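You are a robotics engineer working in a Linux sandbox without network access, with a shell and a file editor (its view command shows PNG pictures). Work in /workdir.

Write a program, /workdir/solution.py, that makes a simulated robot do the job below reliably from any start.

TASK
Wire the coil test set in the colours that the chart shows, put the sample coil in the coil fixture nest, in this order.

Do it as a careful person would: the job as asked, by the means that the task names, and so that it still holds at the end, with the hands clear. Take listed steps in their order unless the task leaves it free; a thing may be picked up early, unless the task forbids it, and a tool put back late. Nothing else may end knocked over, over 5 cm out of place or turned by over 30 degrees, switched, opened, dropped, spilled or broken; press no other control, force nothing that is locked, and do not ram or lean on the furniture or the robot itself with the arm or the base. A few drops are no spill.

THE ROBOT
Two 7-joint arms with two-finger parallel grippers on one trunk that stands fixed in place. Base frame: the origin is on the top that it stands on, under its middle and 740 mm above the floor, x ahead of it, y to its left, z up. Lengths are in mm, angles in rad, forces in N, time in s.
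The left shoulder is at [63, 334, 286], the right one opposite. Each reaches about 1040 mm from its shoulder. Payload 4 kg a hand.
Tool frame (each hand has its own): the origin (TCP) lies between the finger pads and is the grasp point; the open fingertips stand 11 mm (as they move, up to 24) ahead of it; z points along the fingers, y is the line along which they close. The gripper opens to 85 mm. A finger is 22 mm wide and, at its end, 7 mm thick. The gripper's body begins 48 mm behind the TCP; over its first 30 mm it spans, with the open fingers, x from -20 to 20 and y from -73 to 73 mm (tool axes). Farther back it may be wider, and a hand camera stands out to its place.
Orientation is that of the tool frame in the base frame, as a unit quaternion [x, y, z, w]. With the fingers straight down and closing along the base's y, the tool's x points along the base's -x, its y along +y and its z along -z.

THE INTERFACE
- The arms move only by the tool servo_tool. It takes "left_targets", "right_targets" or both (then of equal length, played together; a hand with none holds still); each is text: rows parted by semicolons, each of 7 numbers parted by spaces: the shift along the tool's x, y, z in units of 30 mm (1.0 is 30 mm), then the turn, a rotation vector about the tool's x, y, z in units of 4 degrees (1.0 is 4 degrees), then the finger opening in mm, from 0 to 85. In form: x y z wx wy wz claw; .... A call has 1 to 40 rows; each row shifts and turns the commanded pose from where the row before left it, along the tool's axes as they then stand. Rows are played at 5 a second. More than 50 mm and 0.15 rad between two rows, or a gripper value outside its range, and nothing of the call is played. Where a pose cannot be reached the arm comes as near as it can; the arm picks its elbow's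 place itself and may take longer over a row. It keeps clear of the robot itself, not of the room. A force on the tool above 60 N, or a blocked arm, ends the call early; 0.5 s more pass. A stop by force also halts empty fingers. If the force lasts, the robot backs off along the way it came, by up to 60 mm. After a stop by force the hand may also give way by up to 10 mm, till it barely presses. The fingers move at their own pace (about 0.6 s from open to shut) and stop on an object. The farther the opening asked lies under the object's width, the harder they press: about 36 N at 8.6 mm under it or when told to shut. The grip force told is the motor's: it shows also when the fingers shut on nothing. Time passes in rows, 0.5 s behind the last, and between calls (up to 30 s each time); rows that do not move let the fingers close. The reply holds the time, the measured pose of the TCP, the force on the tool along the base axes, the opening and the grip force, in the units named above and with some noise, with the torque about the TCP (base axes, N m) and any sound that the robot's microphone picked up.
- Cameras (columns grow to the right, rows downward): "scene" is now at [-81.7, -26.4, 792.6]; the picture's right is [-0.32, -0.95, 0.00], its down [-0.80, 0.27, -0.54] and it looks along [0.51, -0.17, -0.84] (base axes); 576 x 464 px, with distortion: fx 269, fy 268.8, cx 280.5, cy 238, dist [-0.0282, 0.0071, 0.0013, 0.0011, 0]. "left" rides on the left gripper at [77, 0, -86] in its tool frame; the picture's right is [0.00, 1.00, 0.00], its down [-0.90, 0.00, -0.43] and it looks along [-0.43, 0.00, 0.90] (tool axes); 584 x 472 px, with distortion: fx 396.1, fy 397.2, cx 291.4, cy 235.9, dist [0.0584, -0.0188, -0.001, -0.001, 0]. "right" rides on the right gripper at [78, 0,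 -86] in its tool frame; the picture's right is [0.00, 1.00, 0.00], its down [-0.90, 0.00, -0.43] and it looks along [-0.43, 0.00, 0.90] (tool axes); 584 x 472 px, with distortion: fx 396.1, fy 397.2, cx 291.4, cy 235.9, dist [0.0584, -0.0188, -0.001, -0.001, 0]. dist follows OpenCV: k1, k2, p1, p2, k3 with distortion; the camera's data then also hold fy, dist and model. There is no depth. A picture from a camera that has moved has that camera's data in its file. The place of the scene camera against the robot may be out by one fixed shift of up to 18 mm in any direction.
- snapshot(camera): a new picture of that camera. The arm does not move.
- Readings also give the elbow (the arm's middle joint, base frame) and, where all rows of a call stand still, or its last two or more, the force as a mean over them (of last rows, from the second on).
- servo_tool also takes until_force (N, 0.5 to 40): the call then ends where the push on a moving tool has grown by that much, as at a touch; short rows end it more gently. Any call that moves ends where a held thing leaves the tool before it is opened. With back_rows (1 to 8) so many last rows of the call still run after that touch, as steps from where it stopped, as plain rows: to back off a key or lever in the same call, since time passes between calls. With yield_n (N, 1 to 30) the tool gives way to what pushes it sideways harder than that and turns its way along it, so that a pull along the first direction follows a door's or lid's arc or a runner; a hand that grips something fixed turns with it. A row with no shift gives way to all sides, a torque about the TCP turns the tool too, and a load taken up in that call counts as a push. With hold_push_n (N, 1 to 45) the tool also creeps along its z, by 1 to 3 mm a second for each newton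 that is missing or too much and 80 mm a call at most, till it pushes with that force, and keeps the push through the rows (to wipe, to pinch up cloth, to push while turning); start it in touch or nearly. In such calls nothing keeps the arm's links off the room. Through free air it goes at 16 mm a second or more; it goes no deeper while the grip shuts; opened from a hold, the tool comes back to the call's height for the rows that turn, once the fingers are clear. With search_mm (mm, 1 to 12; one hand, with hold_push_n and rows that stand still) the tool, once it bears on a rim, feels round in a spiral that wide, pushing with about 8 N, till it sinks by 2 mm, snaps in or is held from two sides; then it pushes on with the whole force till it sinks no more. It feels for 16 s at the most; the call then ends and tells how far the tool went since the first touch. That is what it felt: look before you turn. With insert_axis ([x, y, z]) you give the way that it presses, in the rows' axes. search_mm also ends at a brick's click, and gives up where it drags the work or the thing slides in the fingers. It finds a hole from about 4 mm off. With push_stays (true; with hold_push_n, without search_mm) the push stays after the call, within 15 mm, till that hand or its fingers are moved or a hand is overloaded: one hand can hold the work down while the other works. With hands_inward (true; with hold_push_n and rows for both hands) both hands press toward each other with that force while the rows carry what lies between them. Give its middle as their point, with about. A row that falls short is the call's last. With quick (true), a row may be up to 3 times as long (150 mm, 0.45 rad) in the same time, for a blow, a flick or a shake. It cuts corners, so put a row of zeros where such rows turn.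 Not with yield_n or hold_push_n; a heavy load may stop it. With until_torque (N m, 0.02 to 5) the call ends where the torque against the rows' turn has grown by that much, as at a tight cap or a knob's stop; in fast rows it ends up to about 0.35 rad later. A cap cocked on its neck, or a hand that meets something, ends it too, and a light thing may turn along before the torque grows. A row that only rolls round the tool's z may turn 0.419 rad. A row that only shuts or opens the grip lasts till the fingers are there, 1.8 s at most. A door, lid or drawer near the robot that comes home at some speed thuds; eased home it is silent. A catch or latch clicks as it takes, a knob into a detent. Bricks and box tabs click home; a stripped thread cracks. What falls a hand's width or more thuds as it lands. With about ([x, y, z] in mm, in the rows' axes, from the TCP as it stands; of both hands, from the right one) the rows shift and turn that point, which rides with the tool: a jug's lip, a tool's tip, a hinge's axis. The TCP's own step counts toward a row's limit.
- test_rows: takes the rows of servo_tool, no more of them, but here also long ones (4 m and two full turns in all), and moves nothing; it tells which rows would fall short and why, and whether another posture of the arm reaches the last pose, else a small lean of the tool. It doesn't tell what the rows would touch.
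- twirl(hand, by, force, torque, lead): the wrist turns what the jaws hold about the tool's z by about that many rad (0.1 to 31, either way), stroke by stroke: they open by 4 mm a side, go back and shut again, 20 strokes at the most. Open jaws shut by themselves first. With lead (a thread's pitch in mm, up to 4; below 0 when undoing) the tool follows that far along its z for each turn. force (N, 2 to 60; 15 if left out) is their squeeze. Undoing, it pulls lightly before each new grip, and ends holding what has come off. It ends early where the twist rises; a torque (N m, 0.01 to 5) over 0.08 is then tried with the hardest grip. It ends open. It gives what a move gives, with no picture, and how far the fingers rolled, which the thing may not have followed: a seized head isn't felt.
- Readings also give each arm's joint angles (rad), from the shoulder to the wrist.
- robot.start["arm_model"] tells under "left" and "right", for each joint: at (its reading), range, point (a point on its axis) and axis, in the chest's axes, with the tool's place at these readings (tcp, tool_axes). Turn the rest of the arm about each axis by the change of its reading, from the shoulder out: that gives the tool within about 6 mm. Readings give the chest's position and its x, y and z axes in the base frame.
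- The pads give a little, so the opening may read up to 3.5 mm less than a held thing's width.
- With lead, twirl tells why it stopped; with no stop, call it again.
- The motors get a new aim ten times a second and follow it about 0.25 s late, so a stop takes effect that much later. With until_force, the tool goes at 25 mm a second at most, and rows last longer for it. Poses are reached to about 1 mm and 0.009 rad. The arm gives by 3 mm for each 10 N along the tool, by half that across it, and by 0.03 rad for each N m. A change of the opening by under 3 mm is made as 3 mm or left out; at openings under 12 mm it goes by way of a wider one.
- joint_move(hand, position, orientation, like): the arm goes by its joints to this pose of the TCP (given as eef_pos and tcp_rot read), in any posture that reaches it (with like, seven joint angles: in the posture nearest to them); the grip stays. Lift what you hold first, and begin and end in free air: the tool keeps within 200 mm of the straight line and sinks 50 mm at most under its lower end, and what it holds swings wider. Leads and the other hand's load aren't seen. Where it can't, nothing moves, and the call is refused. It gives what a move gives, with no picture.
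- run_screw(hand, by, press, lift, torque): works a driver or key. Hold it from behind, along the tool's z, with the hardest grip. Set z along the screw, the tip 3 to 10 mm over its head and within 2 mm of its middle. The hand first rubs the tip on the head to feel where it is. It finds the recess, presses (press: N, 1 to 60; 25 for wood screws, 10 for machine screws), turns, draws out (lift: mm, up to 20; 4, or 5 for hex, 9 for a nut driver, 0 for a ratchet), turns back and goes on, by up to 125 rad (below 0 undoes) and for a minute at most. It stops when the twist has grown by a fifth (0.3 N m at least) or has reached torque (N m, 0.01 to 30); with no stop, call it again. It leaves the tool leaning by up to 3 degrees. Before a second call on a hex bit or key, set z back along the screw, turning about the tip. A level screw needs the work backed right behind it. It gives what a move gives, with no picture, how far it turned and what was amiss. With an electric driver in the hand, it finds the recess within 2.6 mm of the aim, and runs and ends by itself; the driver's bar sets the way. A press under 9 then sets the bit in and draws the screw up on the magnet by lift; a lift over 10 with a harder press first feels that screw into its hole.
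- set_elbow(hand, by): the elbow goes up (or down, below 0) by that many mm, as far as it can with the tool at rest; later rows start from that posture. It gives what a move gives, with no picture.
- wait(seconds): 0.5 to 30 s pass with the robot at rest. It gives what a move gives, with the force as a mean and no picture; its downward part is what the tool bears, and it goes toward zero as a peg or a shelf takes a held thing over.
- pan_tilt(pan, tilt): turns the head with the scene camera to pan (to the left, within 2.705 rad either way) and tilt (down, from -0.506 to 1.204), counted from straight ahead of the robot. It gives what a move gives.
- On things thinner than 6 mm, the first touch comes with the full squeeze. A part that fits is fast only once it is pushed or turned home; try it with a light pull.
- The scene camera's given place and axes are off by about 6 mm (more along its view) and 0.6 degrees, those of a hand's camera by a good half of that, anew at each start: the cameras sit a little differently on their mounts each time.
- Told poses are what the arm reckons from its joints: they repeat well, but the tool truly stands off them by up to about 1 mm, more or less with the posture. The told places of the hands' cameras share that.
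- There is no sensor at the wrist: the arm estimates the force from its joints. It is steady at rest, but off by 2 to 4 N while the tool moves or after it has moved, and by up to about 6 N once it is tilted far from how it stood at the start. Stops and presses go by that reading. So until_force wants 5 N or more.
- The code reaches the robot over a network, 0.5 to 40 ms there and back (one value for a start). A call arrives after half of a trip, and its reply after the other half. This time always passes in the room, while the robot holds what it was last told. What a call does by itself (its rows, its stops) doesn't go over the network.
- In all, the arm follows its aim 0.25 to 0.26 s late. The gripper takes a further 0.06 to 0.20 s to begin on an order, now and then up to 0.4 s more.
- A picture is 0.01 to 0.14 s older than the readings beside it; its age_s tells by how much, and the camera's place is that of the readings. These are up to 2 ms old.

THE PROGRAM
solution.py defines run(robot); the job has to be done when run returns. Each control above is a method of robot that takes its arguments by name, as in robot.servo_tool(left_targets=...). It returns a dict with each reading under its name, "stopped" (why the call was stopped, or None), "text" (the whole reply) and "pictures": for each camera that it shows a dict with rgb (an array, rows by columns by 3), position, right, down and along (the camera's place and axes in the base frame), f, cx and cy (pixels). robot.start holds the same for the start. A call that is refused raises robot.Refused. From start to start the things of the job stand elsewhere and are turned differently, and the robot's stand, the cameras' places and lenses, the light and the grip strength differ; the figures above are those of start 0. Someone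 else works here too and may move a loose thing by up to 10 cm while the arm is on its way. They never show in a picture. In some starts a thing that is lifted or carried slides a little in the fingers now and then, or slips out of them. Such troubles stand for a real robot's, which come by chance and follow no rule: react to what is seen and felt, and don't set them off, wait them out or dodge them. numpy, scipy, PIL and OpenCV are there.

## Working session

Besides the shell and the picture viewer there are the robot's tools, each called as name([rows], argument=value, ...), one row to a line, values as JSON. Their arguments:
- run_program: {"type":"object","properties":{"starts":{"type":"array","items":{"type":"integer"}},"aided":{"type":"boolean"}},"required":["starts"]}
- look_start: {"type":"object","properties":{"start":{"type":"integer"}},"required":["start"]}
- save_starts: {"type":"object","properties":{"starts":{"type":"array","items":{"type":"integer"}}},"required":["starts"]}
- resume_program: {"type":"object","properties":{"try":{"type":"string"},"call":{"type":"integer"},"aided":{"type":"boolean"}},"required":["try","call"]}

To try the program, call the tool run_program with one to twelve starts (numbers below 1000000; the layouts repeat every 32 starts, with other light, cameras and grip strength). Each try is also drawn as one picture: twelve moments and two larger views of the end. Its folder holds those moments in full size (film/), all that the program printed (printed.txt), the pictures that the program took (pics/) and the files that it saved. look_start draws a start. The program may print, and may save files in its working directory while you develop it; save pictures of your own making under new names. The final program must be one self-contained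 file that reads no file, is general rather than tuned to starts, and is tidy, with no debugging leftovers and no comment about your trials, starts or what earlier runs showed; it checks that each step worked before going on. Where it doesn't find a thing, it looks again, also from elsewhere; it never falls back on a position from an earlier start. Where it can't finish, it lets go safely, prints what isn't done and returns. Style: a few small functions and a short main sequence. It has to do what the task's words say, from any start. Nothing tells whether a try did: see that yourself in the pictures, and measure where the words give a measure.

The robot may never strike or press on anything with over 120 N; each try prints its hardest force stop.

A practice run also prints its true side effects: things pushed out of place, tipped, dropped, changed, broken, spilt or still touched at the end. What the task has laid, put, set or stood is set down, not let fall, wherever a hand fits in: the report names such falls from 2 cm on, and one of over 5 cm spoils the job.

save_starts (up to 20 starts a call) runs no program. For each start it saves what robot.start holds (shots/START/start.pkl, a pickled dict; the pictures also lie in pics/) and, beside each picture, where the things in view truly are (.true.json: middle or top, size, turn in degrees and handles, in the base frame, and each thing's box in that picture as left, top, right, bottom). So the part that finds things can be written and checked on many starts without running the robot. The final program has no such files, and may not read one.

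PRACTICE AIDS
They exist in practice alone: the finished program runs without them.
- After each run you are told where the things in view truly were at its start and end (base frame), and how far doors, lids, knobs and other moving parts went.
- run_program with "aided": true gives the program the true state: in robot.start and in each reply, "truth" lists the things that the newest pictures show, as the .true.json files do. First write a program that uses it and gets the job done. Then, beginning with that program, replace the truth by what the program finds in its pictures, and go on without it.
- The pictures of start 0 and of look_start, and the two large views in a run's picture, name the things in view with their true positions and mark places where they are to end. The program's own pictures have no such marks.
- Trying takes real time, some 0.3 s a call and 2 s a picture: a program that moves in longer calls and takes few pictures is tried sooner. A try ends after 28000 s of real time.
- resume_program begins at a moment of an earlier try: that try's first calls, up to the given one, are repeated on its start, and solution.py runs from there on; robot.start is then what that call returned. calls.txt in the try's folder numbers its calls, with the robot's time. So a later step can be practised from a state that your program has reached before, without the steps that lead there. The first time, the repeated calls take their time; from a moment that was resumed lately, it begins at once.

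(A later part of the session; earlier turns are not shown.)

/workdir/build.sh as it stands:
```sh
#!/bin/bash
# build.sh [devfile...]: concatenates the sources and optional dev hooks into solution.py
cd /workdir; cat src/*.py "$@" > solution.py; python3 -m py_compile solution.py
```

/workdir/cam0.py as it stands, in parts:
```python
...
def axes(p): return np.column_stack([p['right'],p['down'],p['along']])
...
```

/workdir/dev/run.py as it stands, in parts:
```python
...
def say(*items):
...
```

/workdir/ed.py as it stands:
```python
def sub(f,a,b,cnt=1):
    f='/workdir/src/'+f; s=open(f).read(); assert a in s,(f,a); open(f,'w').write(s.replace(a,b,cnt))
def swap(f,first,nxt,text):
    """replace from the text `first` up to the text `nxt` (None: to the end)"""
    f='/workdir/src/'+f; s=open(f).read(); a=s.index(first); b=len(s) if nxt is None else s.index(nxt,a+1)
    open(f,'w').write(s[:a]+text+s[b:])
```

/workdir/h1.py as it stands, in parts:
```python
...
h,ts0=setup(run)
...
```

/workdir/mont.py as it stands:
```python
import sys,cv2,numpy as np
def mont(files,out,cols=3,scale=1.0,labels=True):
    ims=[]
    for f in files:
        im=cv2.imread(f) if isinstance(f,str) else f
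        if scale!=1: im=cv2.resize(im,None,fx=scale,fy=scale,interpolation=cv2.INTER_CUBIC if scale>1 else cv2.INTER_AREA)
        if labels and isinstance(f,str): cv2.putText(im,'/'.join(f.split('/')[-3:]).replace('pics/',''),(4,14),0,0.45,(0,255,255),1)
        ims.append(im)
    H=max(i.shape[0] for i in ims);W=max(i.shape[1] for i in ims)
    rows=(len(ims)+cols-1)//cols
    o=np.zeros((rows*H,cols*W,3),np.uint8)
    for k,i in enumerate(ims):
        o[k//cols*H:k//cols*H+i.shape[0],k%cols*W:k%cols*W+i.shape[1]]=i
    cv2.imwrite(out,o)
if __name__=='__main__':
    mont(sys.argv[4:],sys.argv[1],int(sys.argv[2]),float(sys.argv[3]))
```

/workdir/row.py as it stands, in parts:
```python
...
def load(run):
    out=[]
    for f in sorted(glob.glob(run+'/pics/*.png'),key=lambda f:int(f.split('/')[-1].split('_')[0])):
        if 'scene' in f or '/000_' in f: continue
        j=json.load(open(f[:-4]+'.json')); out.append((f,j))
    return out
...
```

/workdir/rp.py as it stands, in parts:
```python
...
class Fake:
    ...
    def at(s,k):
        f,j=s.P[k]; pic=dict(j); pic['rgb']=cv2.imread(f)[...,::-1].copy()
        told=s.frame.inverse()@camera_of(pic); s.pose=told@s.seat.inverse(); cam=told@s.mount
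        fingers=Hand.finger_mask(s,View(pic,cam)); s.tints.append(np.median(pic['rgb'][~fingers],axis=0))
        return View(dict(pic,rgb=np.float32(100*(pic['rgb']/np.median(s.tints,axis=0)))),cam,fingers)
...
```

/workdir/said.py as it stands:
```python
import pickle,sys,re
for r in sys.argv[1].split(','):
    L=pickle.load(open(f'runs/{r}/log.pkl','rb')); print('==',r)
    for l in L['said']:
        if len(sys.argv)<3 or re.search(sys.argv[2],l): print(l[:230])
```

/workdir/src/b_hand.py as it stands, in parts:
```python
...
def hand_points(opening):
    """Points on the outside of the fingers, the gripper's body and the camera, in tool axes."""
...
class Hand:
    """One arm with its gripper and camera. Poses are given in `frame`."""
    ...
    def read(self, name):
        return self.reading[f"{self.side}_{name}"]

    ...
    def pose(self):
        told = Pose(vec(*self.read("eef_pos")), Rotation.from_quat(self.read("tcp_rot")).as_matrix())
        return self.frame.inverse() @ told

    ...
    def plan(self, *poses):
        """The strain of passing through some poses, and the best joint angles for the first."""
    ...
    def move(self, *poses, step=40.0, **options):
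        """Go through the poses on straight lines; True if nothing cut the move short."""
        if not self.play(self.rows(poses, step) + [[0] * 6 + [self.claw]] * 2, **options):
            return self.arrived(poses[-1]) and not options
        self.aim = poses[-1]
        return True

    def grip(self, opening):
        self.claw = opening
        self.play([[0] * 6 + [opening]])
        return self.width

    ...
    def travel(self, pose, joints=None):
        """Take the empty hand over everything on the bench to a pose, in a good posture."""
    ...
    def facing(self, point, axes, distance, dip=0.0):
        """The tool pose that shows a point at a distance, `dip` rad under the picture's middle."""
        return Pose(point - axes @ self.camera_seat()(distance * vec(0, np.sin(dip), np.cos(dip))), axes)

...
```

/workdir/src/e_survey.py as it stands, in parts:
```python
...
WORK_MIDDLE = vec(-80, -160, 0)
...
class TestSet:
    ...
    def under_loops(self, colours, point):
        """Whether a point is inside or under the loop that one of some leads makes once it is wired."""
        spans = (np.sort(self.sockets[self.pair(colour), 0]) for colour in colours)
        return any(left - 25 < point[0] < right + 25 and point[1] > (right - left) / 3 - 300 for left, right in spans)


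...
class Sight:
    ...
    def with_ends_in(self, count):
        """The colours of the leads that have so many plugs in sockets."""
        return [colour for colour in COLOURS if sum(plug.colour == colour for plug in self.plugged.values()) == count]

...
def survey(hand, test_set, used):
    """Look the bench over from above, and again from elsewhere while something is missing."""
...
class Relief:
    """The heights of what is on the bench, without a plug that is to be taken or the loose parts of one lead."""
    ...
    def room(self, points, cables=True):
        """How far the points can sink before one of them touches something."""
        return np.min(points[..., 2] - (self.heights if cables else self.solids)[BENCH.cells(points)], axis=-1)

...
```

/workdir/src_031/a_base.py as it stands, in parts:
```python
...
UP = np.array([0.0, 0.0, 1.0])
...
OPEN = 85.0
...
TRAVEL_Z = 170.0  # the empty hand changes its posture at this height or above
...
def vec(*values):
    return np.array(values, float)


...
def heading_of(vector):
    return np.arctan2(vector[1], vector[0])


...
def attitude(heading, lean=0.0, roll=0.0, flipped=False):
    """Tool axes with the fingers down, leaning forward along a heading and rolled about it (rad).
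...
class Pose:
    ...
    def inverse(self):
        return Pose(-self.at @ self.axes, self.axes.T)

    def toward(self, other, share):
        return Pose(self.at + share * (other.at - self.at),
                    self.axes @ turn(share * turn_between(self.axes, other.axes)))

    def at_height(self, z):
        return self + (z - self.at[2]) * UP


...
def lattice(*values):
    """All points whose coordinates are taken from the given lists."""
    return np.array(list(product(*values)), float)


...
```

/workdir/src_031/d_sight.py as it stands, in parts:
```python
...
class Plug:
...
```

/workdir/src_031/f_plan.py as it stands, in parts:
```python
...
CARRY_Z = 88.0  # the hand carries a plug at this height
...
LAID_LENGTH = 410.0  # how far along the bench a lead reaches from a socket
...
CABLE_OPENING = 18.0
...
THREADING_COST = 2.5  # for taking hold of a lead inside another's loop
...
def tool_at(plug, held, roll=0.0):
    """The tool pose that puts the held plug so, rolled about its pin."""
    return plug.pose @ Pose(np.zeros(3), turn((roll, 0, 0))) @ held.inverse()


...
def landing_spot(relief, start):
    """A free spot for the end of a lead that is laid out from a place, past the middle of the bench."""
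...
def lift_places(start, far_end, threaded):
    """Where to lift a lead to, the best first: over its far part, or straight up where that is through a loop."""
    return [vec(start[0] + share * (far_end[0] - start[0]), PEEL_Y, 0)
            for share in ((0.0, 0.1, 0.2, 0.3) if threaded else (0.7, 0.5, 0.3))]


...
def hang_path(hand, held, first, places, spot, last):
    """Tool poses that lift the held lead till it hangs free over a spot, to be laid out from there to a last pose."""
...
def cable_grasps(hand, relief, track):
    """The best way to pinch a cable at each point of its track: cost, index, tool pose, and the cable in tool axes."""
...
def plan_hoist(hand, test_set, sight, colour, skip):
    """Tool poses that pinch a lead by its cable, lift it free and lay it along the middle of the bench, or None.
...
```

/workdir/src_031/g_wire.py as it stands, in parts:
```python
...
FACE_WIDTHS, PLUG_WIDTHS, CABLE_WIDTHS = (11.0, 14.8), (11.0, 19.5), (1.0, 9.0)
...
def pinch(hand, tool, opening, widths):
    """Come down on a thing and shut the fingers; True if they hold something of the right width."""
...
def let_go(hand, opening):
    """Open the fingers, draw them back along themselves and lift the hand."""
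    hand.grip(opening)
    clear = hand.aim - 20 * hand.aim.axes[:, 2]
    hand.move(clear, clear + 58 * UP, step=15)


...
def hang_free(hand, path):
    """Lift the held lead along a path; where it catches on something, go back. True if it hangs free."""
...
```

```bash
cd /workdir; cat > h2.py <<'E'
"""h2.py BODYFILE: dev/state.py that runs BODYFILE's body(robot, hand, spare, test_set) on start 1012"""
import sys,base64
blob=base64.b64encode(open('v/s1012.pkl','rb').read()).decode()
open('dev/state.py','w').write(open(sys.argv[1]).read()+'''

def run(robot):
    import base64
    S = pickle.loads(base64.b64decode("%s"))
    class R:
        start = S['start']
        def __getattr__(self, name): return getattr(robot, name)
    hand = Hand(R(), S['side'], Pose(*S['frame'])); hand.mount = Pose(*S['mount'])
    spare = Hand(R(), 'left', Pose(*S['frame']))
    hand.reading = spare.reading = robot.wait(seconds=0.5); hand.aim = hand.pose; spare.aim = spare.pose
    test_set = TestSet(**S['set']); say("set", test_set)
    try:
        body(robot, hand, spare, test_set)
    except Unfinished as reason:
        print("Not done:", reason)
''' % blob)
E
cat > h3.py <<'E'
from h1 import *
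tool,path,descent=plan_hoist(hand,ts,sight,'yellow',0)
spare=Hand(R,'left',h.frame)
for lean in (0,10,20,30):
  for hd in (-60,-90,-120):
    p=spare.facing(vec(-80,-160,90),attitude(np.radians(hd),np.radians(lean)),400)
    print(lean,hd,p.at,spare.plan(p)[0])
def lit(p): return 'Pose(vec(*%s), np.array(%s))'%(p.at.tolist(),p.axes.tolist())
open('dev/b1.py','w').write('''

def body(robot, hand, spare, test_set):
    tool = %s
    path = [%s]
    descent = [%s]
    print(spare.travel(spare.facing(vec(-80,-160,90),attitude(np.radians(-60),np.radians(20)),400)))
    def shot(name):
        for c in ('left', 'right'):
            cv2.imwrite('%%s_%%s.png' %% (name, c), robot.snapshot(camera=c)['pictures'][c]['rgb'][..., ::-1])
        print(name, hand.pose.at, hand.width, hand.force)
    print(pinch(hand, tool, CABLE_OPENING, CABLE_WIDTHS)); shot('a0')
    print(hang_free(hand, path)); shot('a1')
    first = hand.aim
    for k, share in enumerate((0.6, 0.8, 1.0)):
        hand.move(first.toward(descent[0], share), until_force=9); shot('a%%d' %% (2 + k))
    hand.move(descent[1], until_force=9); shot('a5')
    let_go(hand, CABLE_OPENING); shot('a6')
    hand.grip(OPEN); hand.move(hand.aim.at_height(TRAVEL_Z)); shot('a7')
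''' % (lit(tool),', '.join(map(lit,path)),', '.join(map(lit,descent))))
E
python3 h3.py; python3 h2.py dev/b1.py; ./build.sh dev/log.py dev/state.py dev/run.py
```

```text
[-4.4 54.5 62. ]
[('black', array([-415.5, -103.5,    6.5])), ('black', array([106. , -70.5,   6.5])), ('yellow', array([-302. , -145.5,    6.5])), ('yellow', array([ 221. , -157.5,    6.5]))] dict_keys([1, 2, 6, 7, 8, 9])
0 -60 [-127.4  -78.2  365.1] inf
0 -90 [-80.2 -65.4 365.1] inf
0 -120 [-32.9 -78.  365.1] inf
10 -60 [-150.6  -38.1  344.5] 0.860320292429162
10 -90 [-80.2 -19.1 344.5] 0.0
10 -120 [ -9.7 -37.9 344.5] inf
20 -60 [-171.6   -1.6  316.1] 0.3254598222285063
20 -90 [-80.2  23.  316.1] 0.0
20 -120 [ 11.3  -1.5 316.1] inf
30 -60 [-189.9   29.9  280.9] 0.12184696791468343
30 -90 [-80.2  59.4 280.9] 0.0
30 -120 [ 29.6  30.1 280.9] 0.00030041793460565137
```

```bash
cd /workdir; sed -i 's/attitude(np.radians(-60),np.radians(20)),400)/attitude(np.radians(-110),np.radians(30)),450)/' h3.py; cat >> h3.py <<'E'
p=spare.facing(vec(-80,-160,90),attitude(np.radians(-110),np.radians(30)),450); print('use',p.at,spare.plan(p)[0])
E
python3 h3.py | tail -1; python3 h2.py dev/b1.py; ./build.sh dev/log.py dev/state.py dev/run.py; grep -n "spare.facing" solution.py
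```

```text
use [  9.   85.  309.2] 0.0
1894:    print(spare.travel(spare.facing(vec(-80,-160,90),attitude(np.radians(-110),np.radians(30)),450)))
```

resume_program(try="031_start1012", call=212)

```text
start 1012: the program ran to its end; ended at 773 s after 33 calls; force stops 0; side effects: kelvin yellow lead is still touched; picture: runs/033_start1012/film.png
truly, at the start (base frame, mm): red lead middle [576.0, -238.0, 3.0]; red plug middle [321.0, -161.0, 7.0], turned 77.0 degrees; red plug middle [834.0, -297.0, 7.0], turned -91.0 degrees; black lead middle [380.0, -237.0, 2.0]; black plug middle [116.0, -253.0, 7.0], turned 92.0 degrees; black plug middle [642.0, -208.0, 7.0], turned -95.0 degrees; yellow lead middle [493.0, -307.0, 2.0]; yellow plug middle [226.0, -308.0, 7.0], turned 90.0 degrees; yellow plug middle [760.0, -306.0, 7.0], turned -90.0 degrees; green lead middle [494.0, -269.0, 3.0]; green plug middle [227.0, -260.0, 7.0], turned 89.0 degrees; blue lead middle [512.0, -198.0, 2.0]; blue plug middle [246.0, -212.0, 7.0], turned 91.0 degrees; blue plug middle [779.0, -184.0, 7.0], turned -87.0 degrees; sample coil middle [855.0, -91.0, 21.0], turned 33.0 degrees; coil fixture nest top [530.0, -95.0, 62.0], turned 0.0 degrees
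truly, at the end (base frame, mm): red lead middle [270.0, -302.0, 11.0]; red plug middle [205.0, -163.0, 30.0], turned 0.0 degrees; red plug middle [315.0, -164.0, 30.0], turned 0.0 degrees; black lead middle [381.0, -253.0, 2.0]; black plug middle [114.0, -253.0, 7.0], turned 91.0 degrees; black plug middle [642.0, -219.0, 7.0], turned -66.0 degrees; yellow lead middle [461.0, -291.0, 109.0]; yellow plug middle [307.0, -335.0, 13.0], turned 97.0 degrees; yellow plug middle [442.0, -289.0, 17.0], turned 3.0 degrees; green lead middle [625.0, -303.0, 11.0]; green plug middle [553.0, -163.0, 30.0], turned 0.0 degrees; green plug middle [695.0, -163.0, 30.0], turned 0.0 degrees; blue lead middle [655.0, -299.0, 12.0]; blue plug middle [745.0, -163.0, 30.0], turned 0.0 degrees; blue plug middle [599.0, -163.0, 30.0], turned 0.0 degrees; sample coil middle [855.0, -91.0, 21.0], turned 33.0 degrees
True
True
a0 [ -27.4 -162.2   24.2] 3.5 [-0.1 -0.9  0.3]
True
a1 [-294.1 -142.3  608.1] 2.7 [-0.3  1.8  0.7]
a2 [-148.  -152.6  296. ] 2.7 [-2.9  1.6 -0.4]
a3 [ -98.9 -156.2  191.9] 2.7 [0.4 0.1 0.4]
a4 [ -49.6 -159.9   87.8] 2.7 [-2.1  0.5 -0.8]
a5 [ -49.8 -160.1   36.9] 2.7 [-0.9  0.1  5.8]
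a6 [ -49.9 -159.4  112.9] 17.6 [-0.1  0.5  0.1]
a7 [ -49.6 -158.8  170.2] 85.3 [-0.9 -1.3 -0.1]
```

```bash
cd /workdir; R=runs/033_start1012; python3 mont.py v/a.png 4 0.8 $R/a{0,2,3,4}_left.png $R/a{0,2,3,4}_right.png  $R/a{1,5,6,7}_left.png $R/a{1,5,6,7}_right.png
```

```text
(no output)
```

View /workdir/v/a.png

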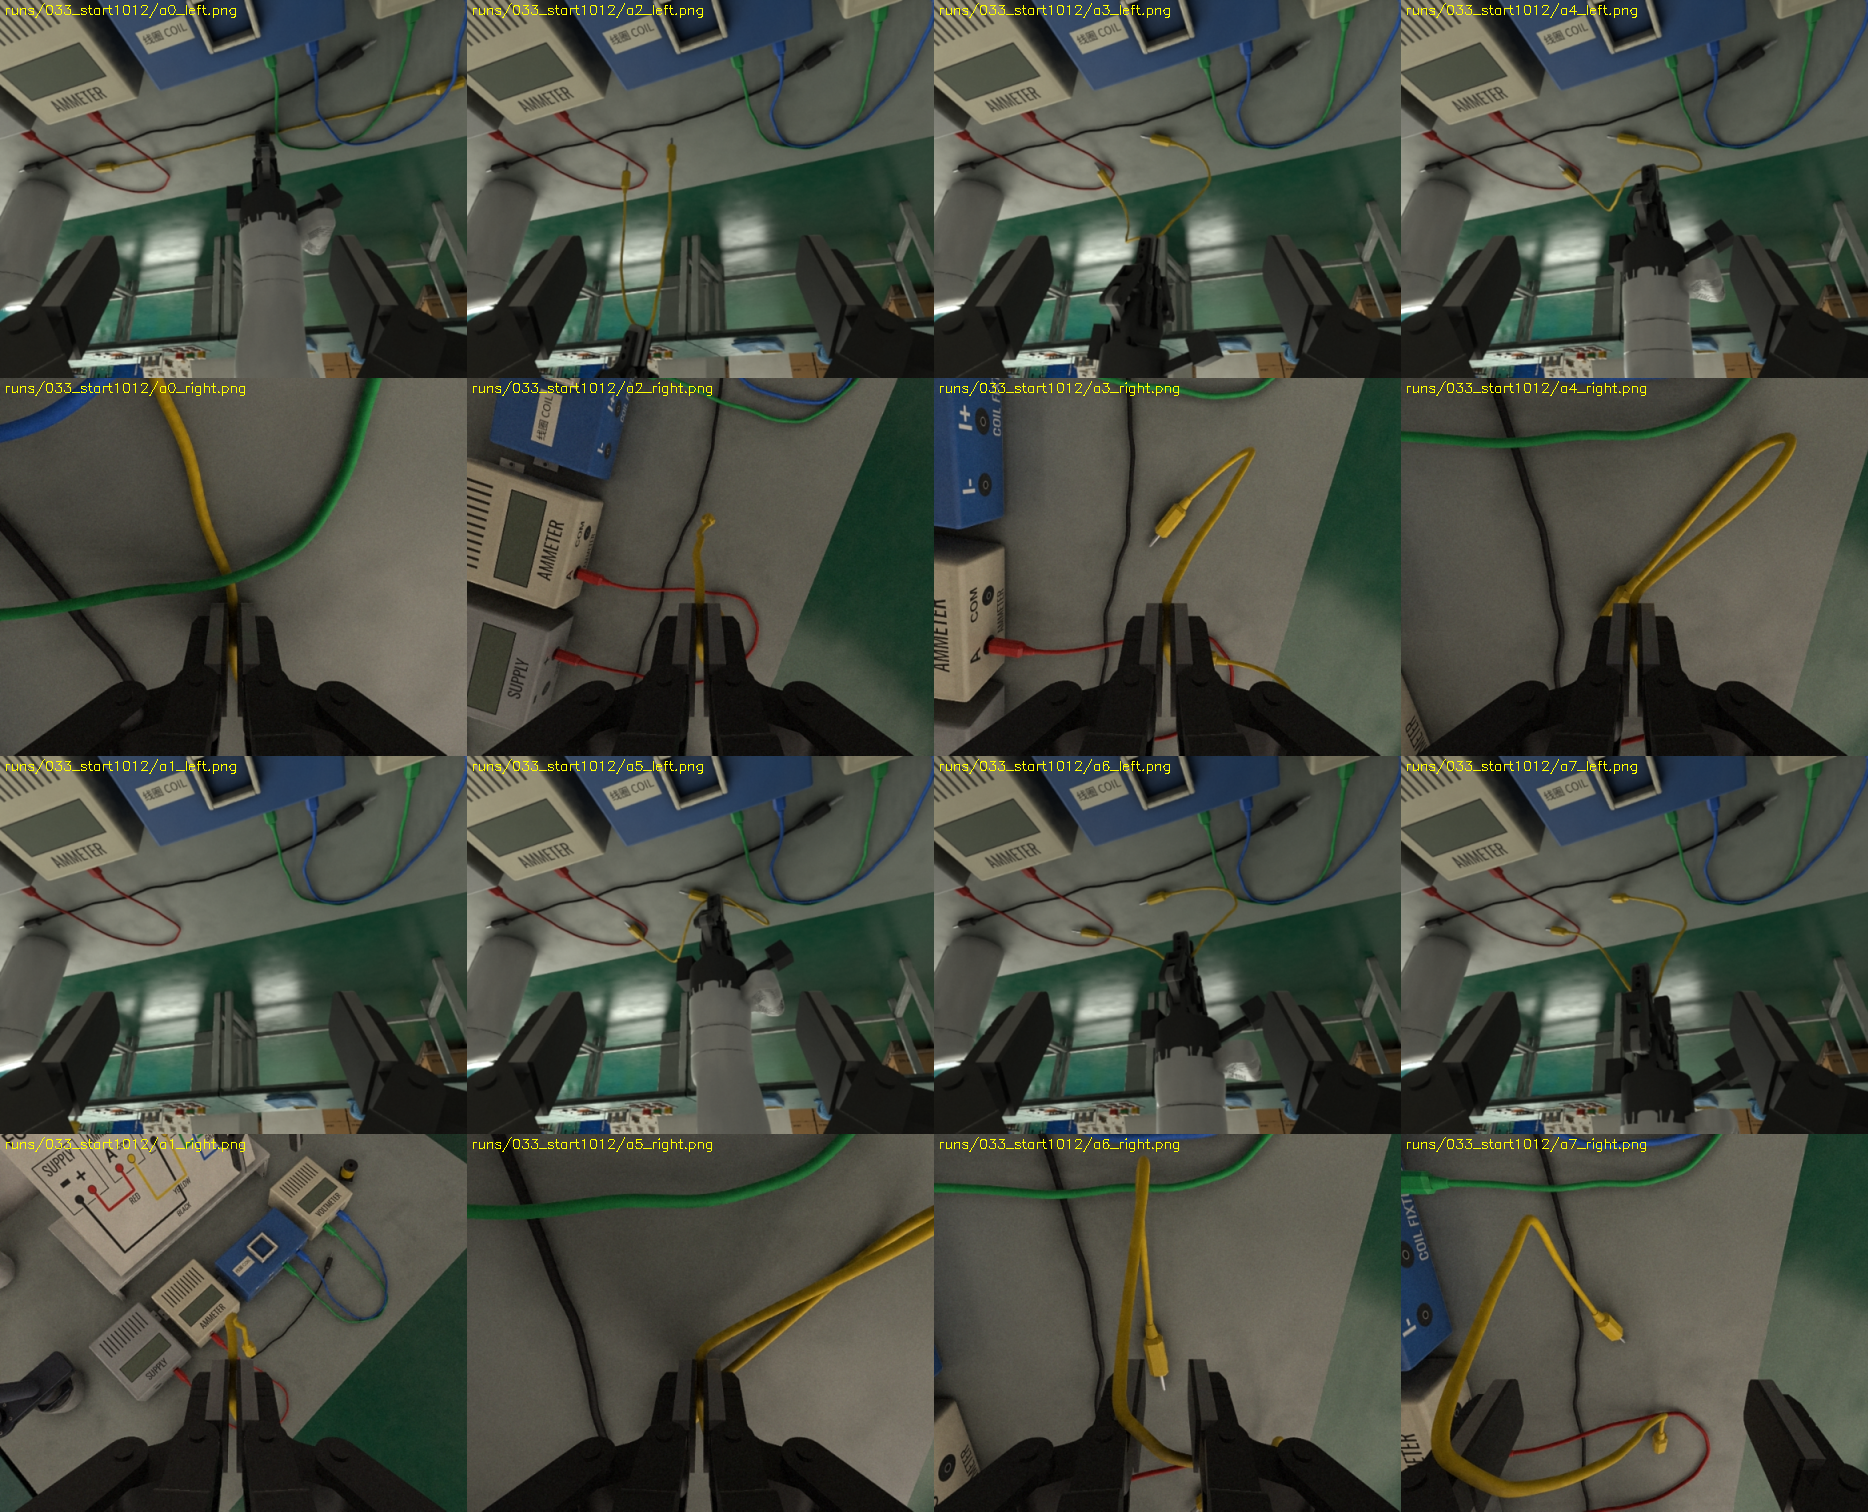

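```bash
cd /workdir; python3 - <<'E'
import pickle,glob,re
ks=[]
for run in sorted(glob.glob('runs/02[2349]_*')):
    for l in pickle.load(open(run+'/log.pkl','rb'))['said']:
        if ' hoist ' in l:
            n=[float(x) for x in re.findall(r'-?\d+\.?\d*',l.split('hoist')[1])]
            ks.append(round((230-abs(n[6]+80))/5))
print(sorted(ks))
E
grep -n "def plan_hoist" -B1 -A22 src/f_plan.py; grep -n "^HOVER" -A14 src/f_plan.py
```

```text
[-4, -4, -3, -3, -2, -2, -2, 0, 0, 4, 4, 6, 8, 8, 10, 10, 14, 16, 18, 18, 18, 22, 23, 24, 24]
164-
165:def plan_hoist(hand, test_set, sight, colour, skip):
166-    """Tool poses that pinch a lead by its cable, lift it free and lay it along the middle of the bench, or None.
167-
168-    So many of the best places to pinch it are passed over as `skip` says.
169-    """
170-    relief, wired = Relief(test_set, sight, without=colour), sight.with_ends_in(2)
171-    ways = [(cost + THREADING_COST * test_set.under_loops(wired, track[k]), k, tool, held, track)
172-            for track in cable_tracks(sight, colour) for cost, k, tool, held in cable_grasps(hand, relief, track)]
173-    for _, k, tool, held, track in sorted(ways, key=lambda way: way[0])[min(skip, len(ways) // 2):][:15]:
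174-        side = 1 if (tool @ held).axes[0, 0] > 0 else -1
175-        end = WORK_MIDDLE[0] + side * max(230 - 5 * k, 30)
176-        spot = landing_spot(relief, vec(end, 0, 0))
177-        last = tool_at(Plug("", vec(end, spot[1], 12), heading_of((side, 0))), held)
178-        places = lift_places(track[k], track[-1], test_set.under_loops(wired, track[k]))
179-        path = hang_path(hand, held, tool.at_height(CARRY_Z), places, spot, last.at_height(CARRY_Z))
180-        if path and hand.plan(last)[0] < np.inf and relief.room(last(hand_points(CABLE_OPENING))) > 0:
181-            return tool, path, [last.at_height(CARRY_Z), last]
182-    return None
183-
184-
185-def plan_rake(hand, relief, track):
186-    """Tool poses for the start and the end of a stroke of the shut fingers that draws a cable off the instruments."""
187-    best, points = (np.inf, None), hand_points(SHUT)
5:HOVER = 60 * UP  # from here the fingers come down on a thing
6-CARRY_Z = 88.0  # the hand carries a plug at this height
7-STAND_OFF = PIN_LENGTH + 9  # from this far out a plug feels for its socket
8-HANG_Z = 590.0  # a lead that is held at this height hangs clear of all on the bench
9-DROOP = 45.0  # how far a hanging lead stands out behind its plug
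10-LAID_LENGTH = 410.0  # how far along the bench a lead reaches from a socket
11-PEEL_Y = -190.0  # leads are lifted this far from the instruments
12-CABLE_OPENING = 18.0
13-RESTART_COST = 3.5  # a grasp that costs more than this is worse than laying the lead out anew
14-THREADING_COST = 2.5  # for taking hold of a lead inside another's loop
15-PLUG_SIDE = lattice(range(-13, 14, 2), (0,), (-3, -1.5, 0, 1.5, 3))
16-
17-
18-@dataclass
19-class Grasp:
```

```bash
cd /workdir; python3 - <<'E'
from ed import *
swap('f_plan.py','def plan_hoist','def plan_rake','''def layings(hand, relief, cable, short):
    """Ways to lay a lead that is pinched so far from its nearer end: where it lands, and where the pinch ends up.

    Held far from both ends, it trails behind the hand as a U, so that it can't arch up between the fingers.
    """
    if short < 110:
        side = 1 if cable.axes[0, 0] > 0 else -1
        end = WORK_MIDDLE[0] + side * (230 - short)
        spot = landing_spot(relief, vec(end, 0, 0))
        return [(spot, Plug("", vec(end, spot[1], 12), heading_of((side, 0))))]
    sides = np.sign(hand.frame.inverse()(hand.foot)[0]) * lattice((1, -1), (0,), (0,))
    turns = np.copysign(np.pi / 2, cable.axes[1, 0]) * vec(1, -1)
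    return [(U_MIDDLE + (out - LAID_LENGTH + 70) * side, Plug("", U_MIDDLE + out * side + 12 * UP, heading))
            for side, out, heading in product(sides, (120, 70, 160), turns)]


def plan_hoist(hand, test_set, sight, colour, skip):
    """Tool poses that pinch a lead by its cable, lift it free and lay it along the middle of the bench, or None.

    So many of the best places to pinch it are passed over as `skip` says.
    """
    relief, wired = Relief(test_set, sight, without=colour), sight.with_ends_in(2)
    ways = [(cost + THREADING_COST * test_set.under_loops(wired, track[k]), k, tool, held, track)
            for track in cable_tracks(sight, colour) for cost, k, tool, held in cable_grasps(hand, relief, track)]
    for _, k, tool, held, track in sorted(ways, key=lambda way: way[0])[min(skip, len(ways) // 2):][:15]:
        places = lift_places(track[k], track[-1], test_set.under_loops(wired, track[k]))
        short = min(5 * k, 240)
        for spot, end in layings(hand, relief, tool @ held, short):
            last = tool_at(end, held)
            if hand.plan(last)[0] < np.inf and relief.room(last(hand_points(CABLE_OPENING))) > 0:
                descent = [last.at_height(CARRY_Z), last]
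                path = hang_path(hand, held, tool.at_height(CARRY_Z), places, spot - short * UP, descent[0])
                if path:
                    return tool, path, descent
    return None


''')
sub('f_plan.py','''CABLE_OPENING = 18.0
''','''U_MIDDLE = vec(-80, -150, 0)  # a lead that is folded in two is laid here
CABLE_OPENING = 18.0
''')
E
./build.sh dev/log.py dev/run.py; cat > h4.py <<'E'
from h1 import *
import time
for c in ('yellow','black'):
  for skip in (0,2,4,8,12):
    t=time.time(); pl=plan_hoist(hand,ts,sight,c,skip); print(c,skip,round(time.time()-t,1))
    if pl:
        tool,path,descent=pl
        for p in [tool,path[3],path[-1],descent[-1]]: print('   ',p.at,'x',p.axes[:,0].round(2)*100,'z',p.axes[:,2].round(2)*100, round(hand.plan(p)[0],2))
E
python3 h4.py
```

```text
[-4.4 54.5 62. ]
[('black', array([-415.5, -103.5,    6.5])), ('black', array([106. , -70.5,   6.5])), ('yellow', array([-302. , -145.5,    6.5])), ('yellow', array([ 221. , -157.5,    6.5]))] dict_keys([1, 2, 6, 7, 8, 9])
yellow 0 0.5
    [ -27.4 -162.3   24.5] x [ 97. -26.   0.] z [   0.    0. -100.] 0.0
    [-197.8 -180.   607.2] x [66. 38. 64.] z [ 56.  32. -77.] 0.1
    [ 214.5 -174.5  371.1] x [ 66. -66.  34.] z [ 24. -24. -94.] 0.02
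    [-150.  -150.    34.5] x [   0. -100.    0.] z [   0.    0. -100.] 0.26
yellow 2 0.5
    [ -46.8 -157.9   24.5] x [ 99. -14.   0.] z [   0.    0. -100.] 0.01
    [-205.  -177.9  607.2] x [61. 46. 64.] z [ 51.  39. -77.] 0.22
    [ 214.5 -174.5  371.1] x [ 66. -66.  34.] z [ 24. -24. -94.] 0.02
    [-150.  -150.    34.5] x [   0. -100.    0.] z [   0.    0. -100.] 0.26
yellow 4 0.5
    [ -56.8 -157.    24.5] x [100.  -5.   0.] z [   0.    0. -100.] 0.03
    [-156.2 -191.   607.2] x [77. -4. 64.] z [ 64.  -3. -77.] 0.1
    [ 214.5 -174.5  371.1] x [ 66. -66.  34.] z [ 24. -24. -94.] 0.02
    [-150.  -150.    34.5] x [   0. -100.    0.] z [   0.    0. -100.] 0.26
yellow 8 0.5
    [ 111.6 -168.3   24.5] x [100.  -1.   0.] z [   0.    0. -100.] 0.0
    [ 131.6 -190.3  607.2] x [77. -1. 64.] z [ 64.  -1. -77.] 0.0
    [ 204.2 -164.2  497.2] x [ 54. -54.  64.] z [ 45. -45. -77.] 0.0
    [-150.  -150.    34.5] x [   0. -100.    0.] z [   0.    0. -100.] 0.26
yellow 12 0.5
    [ 101.6 -167.7   24.5] x [100.  -9.   0.] z [   0.    0. -100.] 0.0
    [ 121.6 -191.8  607.2] x [76. -7. 64.] z [ 64.  -6. -77.] 0.0
    [ 204.2 -164.2  487.2] x [ 54. -54.  64.] z [ 45. -45. -77.] 0.0
    [-150.  -150.    34.5] x [   0. -100.    0.] z [   0.    0. -100.] 0.26
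black 0 0.6
    [ -18.4 -105.6   24.5] x [98. 17.  0.] z [   0.    0. -100.] 0.0
    [-195.8 -201.5  607.2] x [ 63. -44.  64.] z [ 53. -37. -77.] 0.09
    [ 204.2 -135.8  477.2] x [54. 54. 64.] z [ 45.  45. -77.] 0.0
    [-150.  -150.    34.5] x [  0. 100.   0.] z [   0.    0. -100.] 0.26
black 2 0.6
    [ -28.2 -107.7   24.5] x [98. 19.  0.] z [   0.    0. -100.] 0.0
    [-200.5 -201.3  607.2] x [ 63. -43.  64.] z [ 53. -36. -77.] 0.11
    [ 204.2 -135.8  467.2] x [54. 54. 64.] z [ 45.  45. -77.] 0.0
    [-150.  -150.    34.5] x [  0. 100.   0.] z [   0.    0. -100.] 0.26
black 4 0.7
    [ -10.5 -104.5   26.8] x [ 93.  14. -34.] z [-34.  -5. -94.] 0.0
    [-207.2 -190.   600.6] x [ 62. -46.  64.] z [ 52. -38. -77.] 0.18
    [ 190.  -150.   480.6] x [54. 54. 64.] z [ 45.  45. -77.] 0.0
    [-150.  -152.1   36.8] x [  0.  94. -34.] z [ -0. -34. -94.] 0.0
black 8 0.7
    [ -78.  -110.5   24.5] x [100.   6.   0.] z [   0.    0. -100.] 0.07
    [-156.4 -188.8  607.2] x [76.  5. 64.] z [ 64.   4. -77.] 0.08
    [ 204.2 -135.8  417.2] x [54. 54. 64.] z [ 45.  45. -77.] 0.0
    [-150.  -150.    34.5] x [  0. 100.   0.] z [   0.    0. -100.] 0.26
black 12 0.8
    [-117.5 -108.7   24.5] x [ 97. -22.   0.] z [   0.    0. -100.] 0.14
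    [-187.1 -179.4  607.2] x [65. 41. 64.] z [ 54.  34. -77.] 0.08
    [ 204.2 -164.2  377.2] x [ 54. -54.  64.] z [ 45. -45. -77.] 0.0
    [-150.  -150.    34.5] x [   0. -100.    0.] z [   0.    0. -100.] 0.26
```

```bash
cd /workdir; cat > dev/b2.py <<'E'


def body(robot, hand, spare, test_set):
    global cable_grasps
    plain = cable_grasps
    print(spare.travel(spare.facing(vec(-80,-160,90),attitude(np.radians(-110),np.radians(30)),450)))
    def shot(name):
        for c in ('left', 'right'):
            cv2.imwrite('%s_%s.png' % (name, c), robot.snapshot(camera=c)['pictures'][c]['rgb'][..., ::-1])
    for n, (colour, low, high) in enumerate(TRIES):
        spare_at = spare.aim
        spare.move(spare.aim + (0, 130, 100))
        sight = survey(hand, test_set, {1, 2, 6, 7, 8, 9})
        spare.move(spare_at)
        print([(p.colour, p.at[:2]) for p in sight.loose])
        cable_grasps = lambda *a: (g for g in plain(*a) if low <= g[1] <= high)
        plan = plan_hoist(hand, test_set, sight, colour, 0)
        if not plan:
            print('no plan'); continue
        tool, path, descent = plan
        print(n, colour, tool.at, path[-1].at, descent[-1].at)
        if pinch(hand, tool, CABLE_OPENING, CABLE_WIDTHS):
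            ok = hang_free(hand, path), hand.move(*descent, until_force=9)
            print(ok, hand.pose.at); shot('a%d0' % n)
            let_go(hand, CABLE_OPENING); shot('a%d1' % n)
            hand.grip(OPEN); hand.move(hand.aim.at_height(TRAVEL_Z + 100)); shot('a%d2' % n)
TRIES = [('yellow', 0, 99), ('black', 0, 99), ('yellow', 32, 40)]
E
python3 h2.py dev/b2.py; ./build.sh dev/log.py dev/state.py dev/run.py
```

```text
(no output)
```

resume_program(try="031_start1012", call=212)

```text
start 1012: the program ran to its end; ended at 946 s after 86 calls; force stops 0; side effects: none; picture: runs/034_start1012/film.png
truly, at the start (base frame, mm): red lead middle [576.0, -238.0, 3.0]; red plug middle [321.0, -161.0, 7.0], turned 77.0 degrees; red plug middle [834.0, -297.0, 7.0], turned -91.0 degrees; black lead middle [380.0, -237.0, 2.0]; black plug middle [116.0, -253.0, 7.0], turned 92.0 degrees; black plug middle [642.0, -208.0, 7.0], turned -95.0 degrees; yellow lead middle [493.0, -307.0, 2.0]; yellow plug middle [226.0, -308.0, 7.0], turned 90.0 degrees; yellow plug middle [760.0, -306.0, 7.0], turned -90.0 degrees; green lead middle [494.0, -269.0, 3.0]; green plug middle [227.0, -260.0, 7.0], turned 89.0 degrees; blue lead middle [512.0, -198.0, 2.0]; blue plug middle [246.0, -212.0, 7.0], turned 91.0 degrees; blue plug middle [779.0, -184.0, 7.0], turned -87.0 degrees; sample coil middle [855.0, -91.0, 21.0], turned 33.0 degrees; coil fixture nest top [530.0, -95.0, 62.0], turned 0.0 degrees
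truly, at the end (base frame, mm): red lead middle [276.0, -301.0, 11.0]; red plug middle [205.0, -163.0, 30.0], turned 0.0 degrees; red plug middle [315.0, -164.0, 30.0], turned 0.0 degrees; black lead middle [544.0, -242.0, 17.0]; black plug middle [575.0, -326.0, 7.0], turned 88.0 degrees; black plug middle [727.0, -262.0, 10.0], turned -41.0 degrees; yellow lead middle [498.0, -337.0, 9.0]; yellow plug middle [525.0, -263.0, 12.0], turned -82.0 degrees; yellow plug middle [658.0, -321.0, 9.0], turned -52.0 degrees; green lead middle [607.0, -300.0, 9.0]; green plug middle [553.0, -163.0, 30.0], turned 0.0 degrees; green plug middle [695.0, -163.0, 30.0], turned 0.0 degrees; blue lead middle [692.0, -301.0, 14.0]; blue plug middle [745.0, -163.0, 30.0], turned 0.0 degrees; blue plug middle [599.0, -163.0, 30.0], turned 0.0 degrees; sample coil middle [855.0, -91.0, 21.0], turned 33.0 degrees
True
[('black', array([-416., -104.])), ('black', array([107.5, -70. ])), ('yellow', array([-303. , -145.5])), ('yellow', array([ 220.5, -157.5]))]
0 yellow [ 170.8 -162.6   24.5] [-225.4 -160.   561.1] [ 100.  -160.    34.5]
(False, True) [ 100.7 -161.8   34.9]
[('yellow', array([-248., -128.])), ('yellow', array([ 148.5, -180. ])), ('black', array([-416.5, -104. ])), ('black', array([107.5, -70. ]))]
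1 black [ -16.5 -106.2   24.5] [ 204.2 -135.8  477.2] [-150.  -150.    34.5]
(False, True) [-150.3 -150.6   34. ]
[('yellow', array([-242., -128.])), ('black', array([  43., -168.])), ('yellow', array([ 151.5, -179.5])), ('black', array([ 192. , -108.5]))]
2 yellow [-124.4 -233.    24.5] [ 204.2 -135.8  447.2] [-150.  -150.    34.5]
(True, True) [-150.5 -150.4   35. ]
```

```bash
cd /workdir; R=runs/034_start1012; python3 mont.py v/a.png 6 0.55 $R/a{00,01,02,10,11,12}_left.png $R/a{00,01,02,10,11,12}_right.png  $R/a{20,21,22}_left.png $R/a{20,21,22}_right.png; python3 said.py 034_start1012 . | cut -c1-220
```

```text
== 034_start1012
v0 set [-4.4 54.5 62. ]
v3 caught [ 174.2 -163.3  217.3] [t738 #18 w3.2 F[-1, 4, -5] stopped in row 7 (right hand): the force on the tool changed by as muc ]
v6 caught [ 118.7 -149.6  504.8] [t825 #46 w0.0 F[-1, 1, 0] stopped in row 27 (right hand): the held thing left the tool; the comm heard: thud]
```

View /workdir/v/a.png

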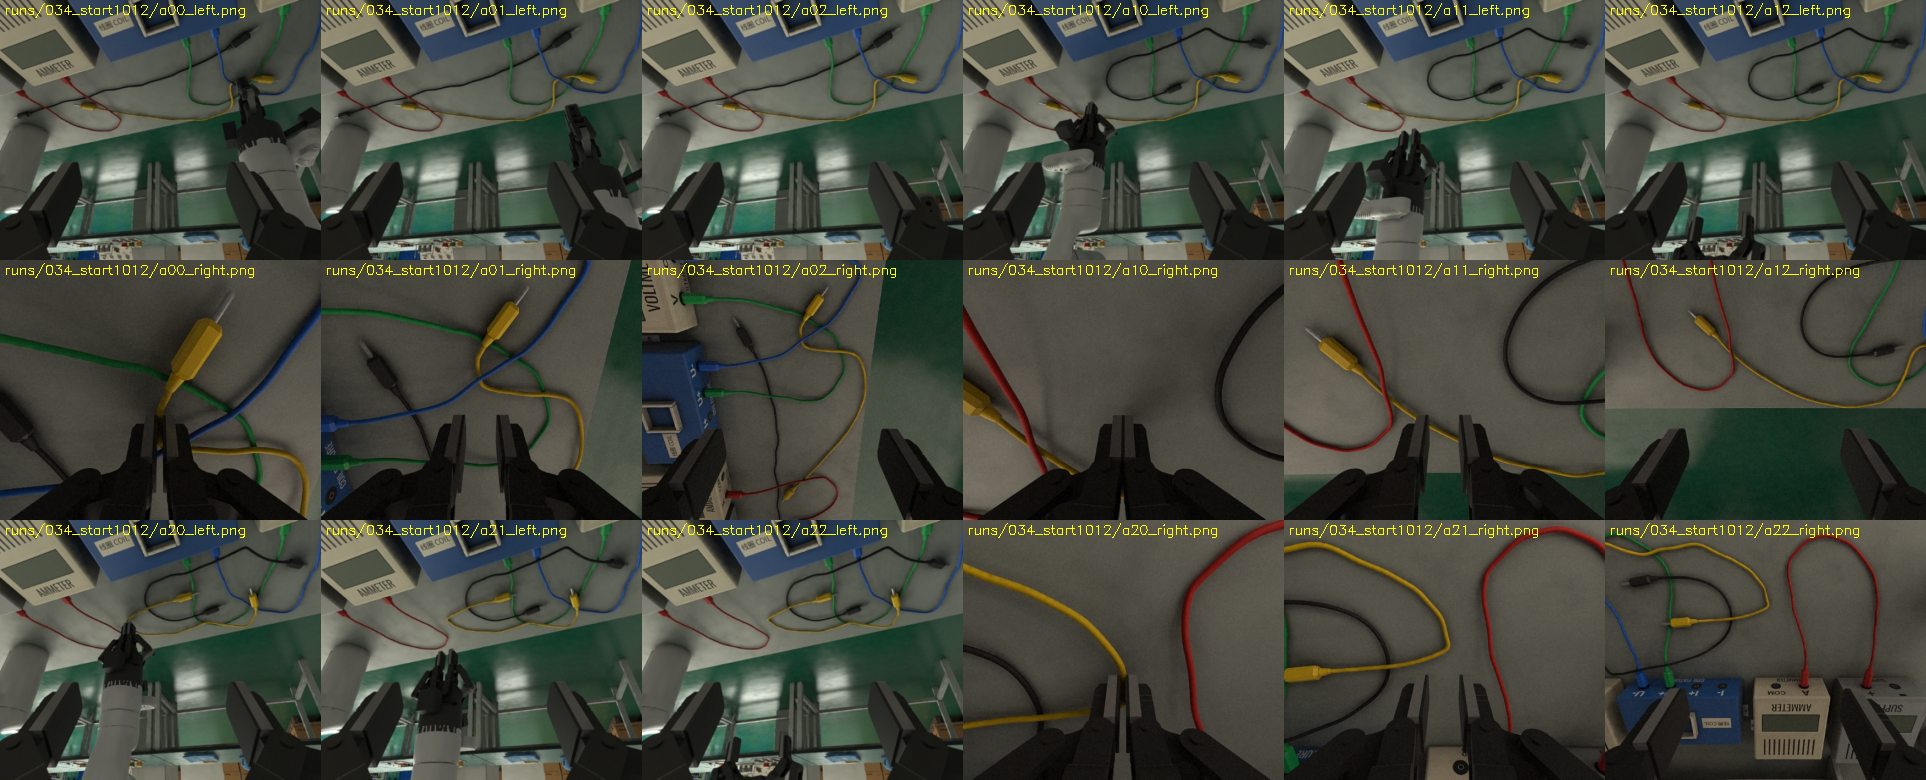

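```bash
cd /workdir; python3 - <<'E'
import pickle,glob,re,numpy as np
for run in sorted(glob.glob('runs/02[2349]_*')+glob.glob('runs/03[34]_*')):
    L=pickle.load(open(run+'/log.pkl','rb')); C=L['calls']
    for i,(name,kw,r) in enumerate(C):
        if isinstance(r,str) or name!='servo_tool': continue
        side='right' if 'right_targets' in kw else 'left'
        t=kw[side+'_targets']
        if ';' not in t and float(t.split()[-1])==0 and 1<r[side+'_gripper_width']<9 and r[side+'_eef_pos'][2]<33:
            out=[]
            for n2,k2,r2 in C[i+1:i+8]:
                if n2=='snapshot': continue
                if n2!='servo_tool' or float(k2[side+'_targets'].split()[-1])>0: break
                out.append('w%.1f z%d %s'%(r2[side+'_gripper_width'],r2[side+'_eef_pos'][2],(r2['stopped'] or '')[30:55]))
            if out: print(run[5:],i,'w%.1f z%.1f f%.0f'%(r[side+'_gripper_width'],r[side+'_eef_pos'][2],r[side+'_grip_force']),'|',' | '.join(out[:3]))
        if 'left the tool' in (r['stopped'] or ''): print('   SLIP',run[5:],i,r[side+'_eef_pos'])
E
```

```text
022_start106 408 w3.2 z27.4 f34 | w3.2 z107  the force on the tool ch | w3.2 z88  | w3.2 z37 
022_start106 426 w3.2 z24.3 f34 | w3.2 z142  the force on the tool ch | w3.2 z88  | w3.2 z34 
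022_start111 180 w3.1 z23.9 f31 | w3.1 z99  the force on the tool ch | w3.1 z88  | w3.1 z34 
022_start111 199 w2.8 z24.6 f31 | w2.8 z607  | w2.8 z35 
022_start112 334 w1.9 z27.0 f43 | w1.9 z612  | w1.9 z37 
022_start112 352 w1.9 z26.8 f43 | w1.9 z610  | w1.9 z36 
022_start122 106 w3.7 z24.3 f24 | w1.2 z601  | w0.7 z34 
022_start124 289 w3.1 z27.6 f31 | w3.1 z173  the force on the tool ch | w3.1 z88  | w3.1 z37 
022_start124 331 w2.8 z27.8 f31 | w2.8 z614  | w2.8 z36 
022_start124 350 w2.4 z27.0 f31 | w2.4 z608  | w2.4 z34 
022_start124 413 w2.8 z25.6 f23 | w2.8 z607  | w2.8 z34 
   SLIP 022_start126 411 [175.0, 265.2, 124.3]
022_start98 460 w2.4 z26.2 f35 | w2.4 z611  | w2.4 z36 
024_start136 252 w2.9 z24.5 f25 | w2.9 z606  | w2.9 z35 
   SLIP 024_start136 347 [598.0, -124.7, 54.3]
024_start137 328 w2.8 z25.1 f44 | w2.4 z608  | w2.0 z35 
024_start137 423 w3.2 z24.7 f44 | w3.2 z607  | w3.2 z37 
024_start138 406 w3.5 z24.5 f25 | w2.8 z607  | w1.5 z38 : the force on the tool c | w1.5 z38 
024_start141 418 w2.3 z24.9 f36 | w2.3 z607  | w2.3 z34 
029_start501 193 w3.2 z25.1 f28 | w3.2 z607  | w3.2 z66 : the force on the tool c | w3.2 z63  the force on the tool ch
029_start553 321 w2.4 z25.7 f36 | w2.4 z610  | w2.4 z35 
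029_start553 363 w2.7 z26.6 f36 | w2.7 z612  | w2.7 z37 
029_start564 289 w2.9 z26.6 f32 | w2.9 z610  | w2.9 z36 
029_start564 337 w3.2 z26.6 f32 | w3.2 z147  the force on the tool ch | w3.2 z88  | w3.2 z37 
029_start564 415 w2.9 z26.6 f32 | w2.9 z611  | w2.9 z37 
029_start564 540 w2.9 z27.0 f32 | w2.9 z607  | w2.9 z39 
   SLIP 029_start566 51 [652.0, -143.9, 75.9]
   SLIP 029_start566 313 [802.4, -302.3, 59.1]
033_start1012 7 w3.5 z24.2 f31 | w2.7 z608  | w2.7 z296 
034_start1012 16 w3.2 z25.2 f31 | w3.2 z217  the force on the tool ch | w3.2 z88  | w3.2 z34 
034_start1012 44 w3.2 z24.6 f31 | w0.0 z504 : the held thing left the | w0.0 z225  | w0.0 z87 
   SLIP 034_start1012 45 [652.7, -300.1, 504.8]
034_start1012 73 w3.2 z24.4 f31 | w3.2 z446  | w3.2 z35 
```

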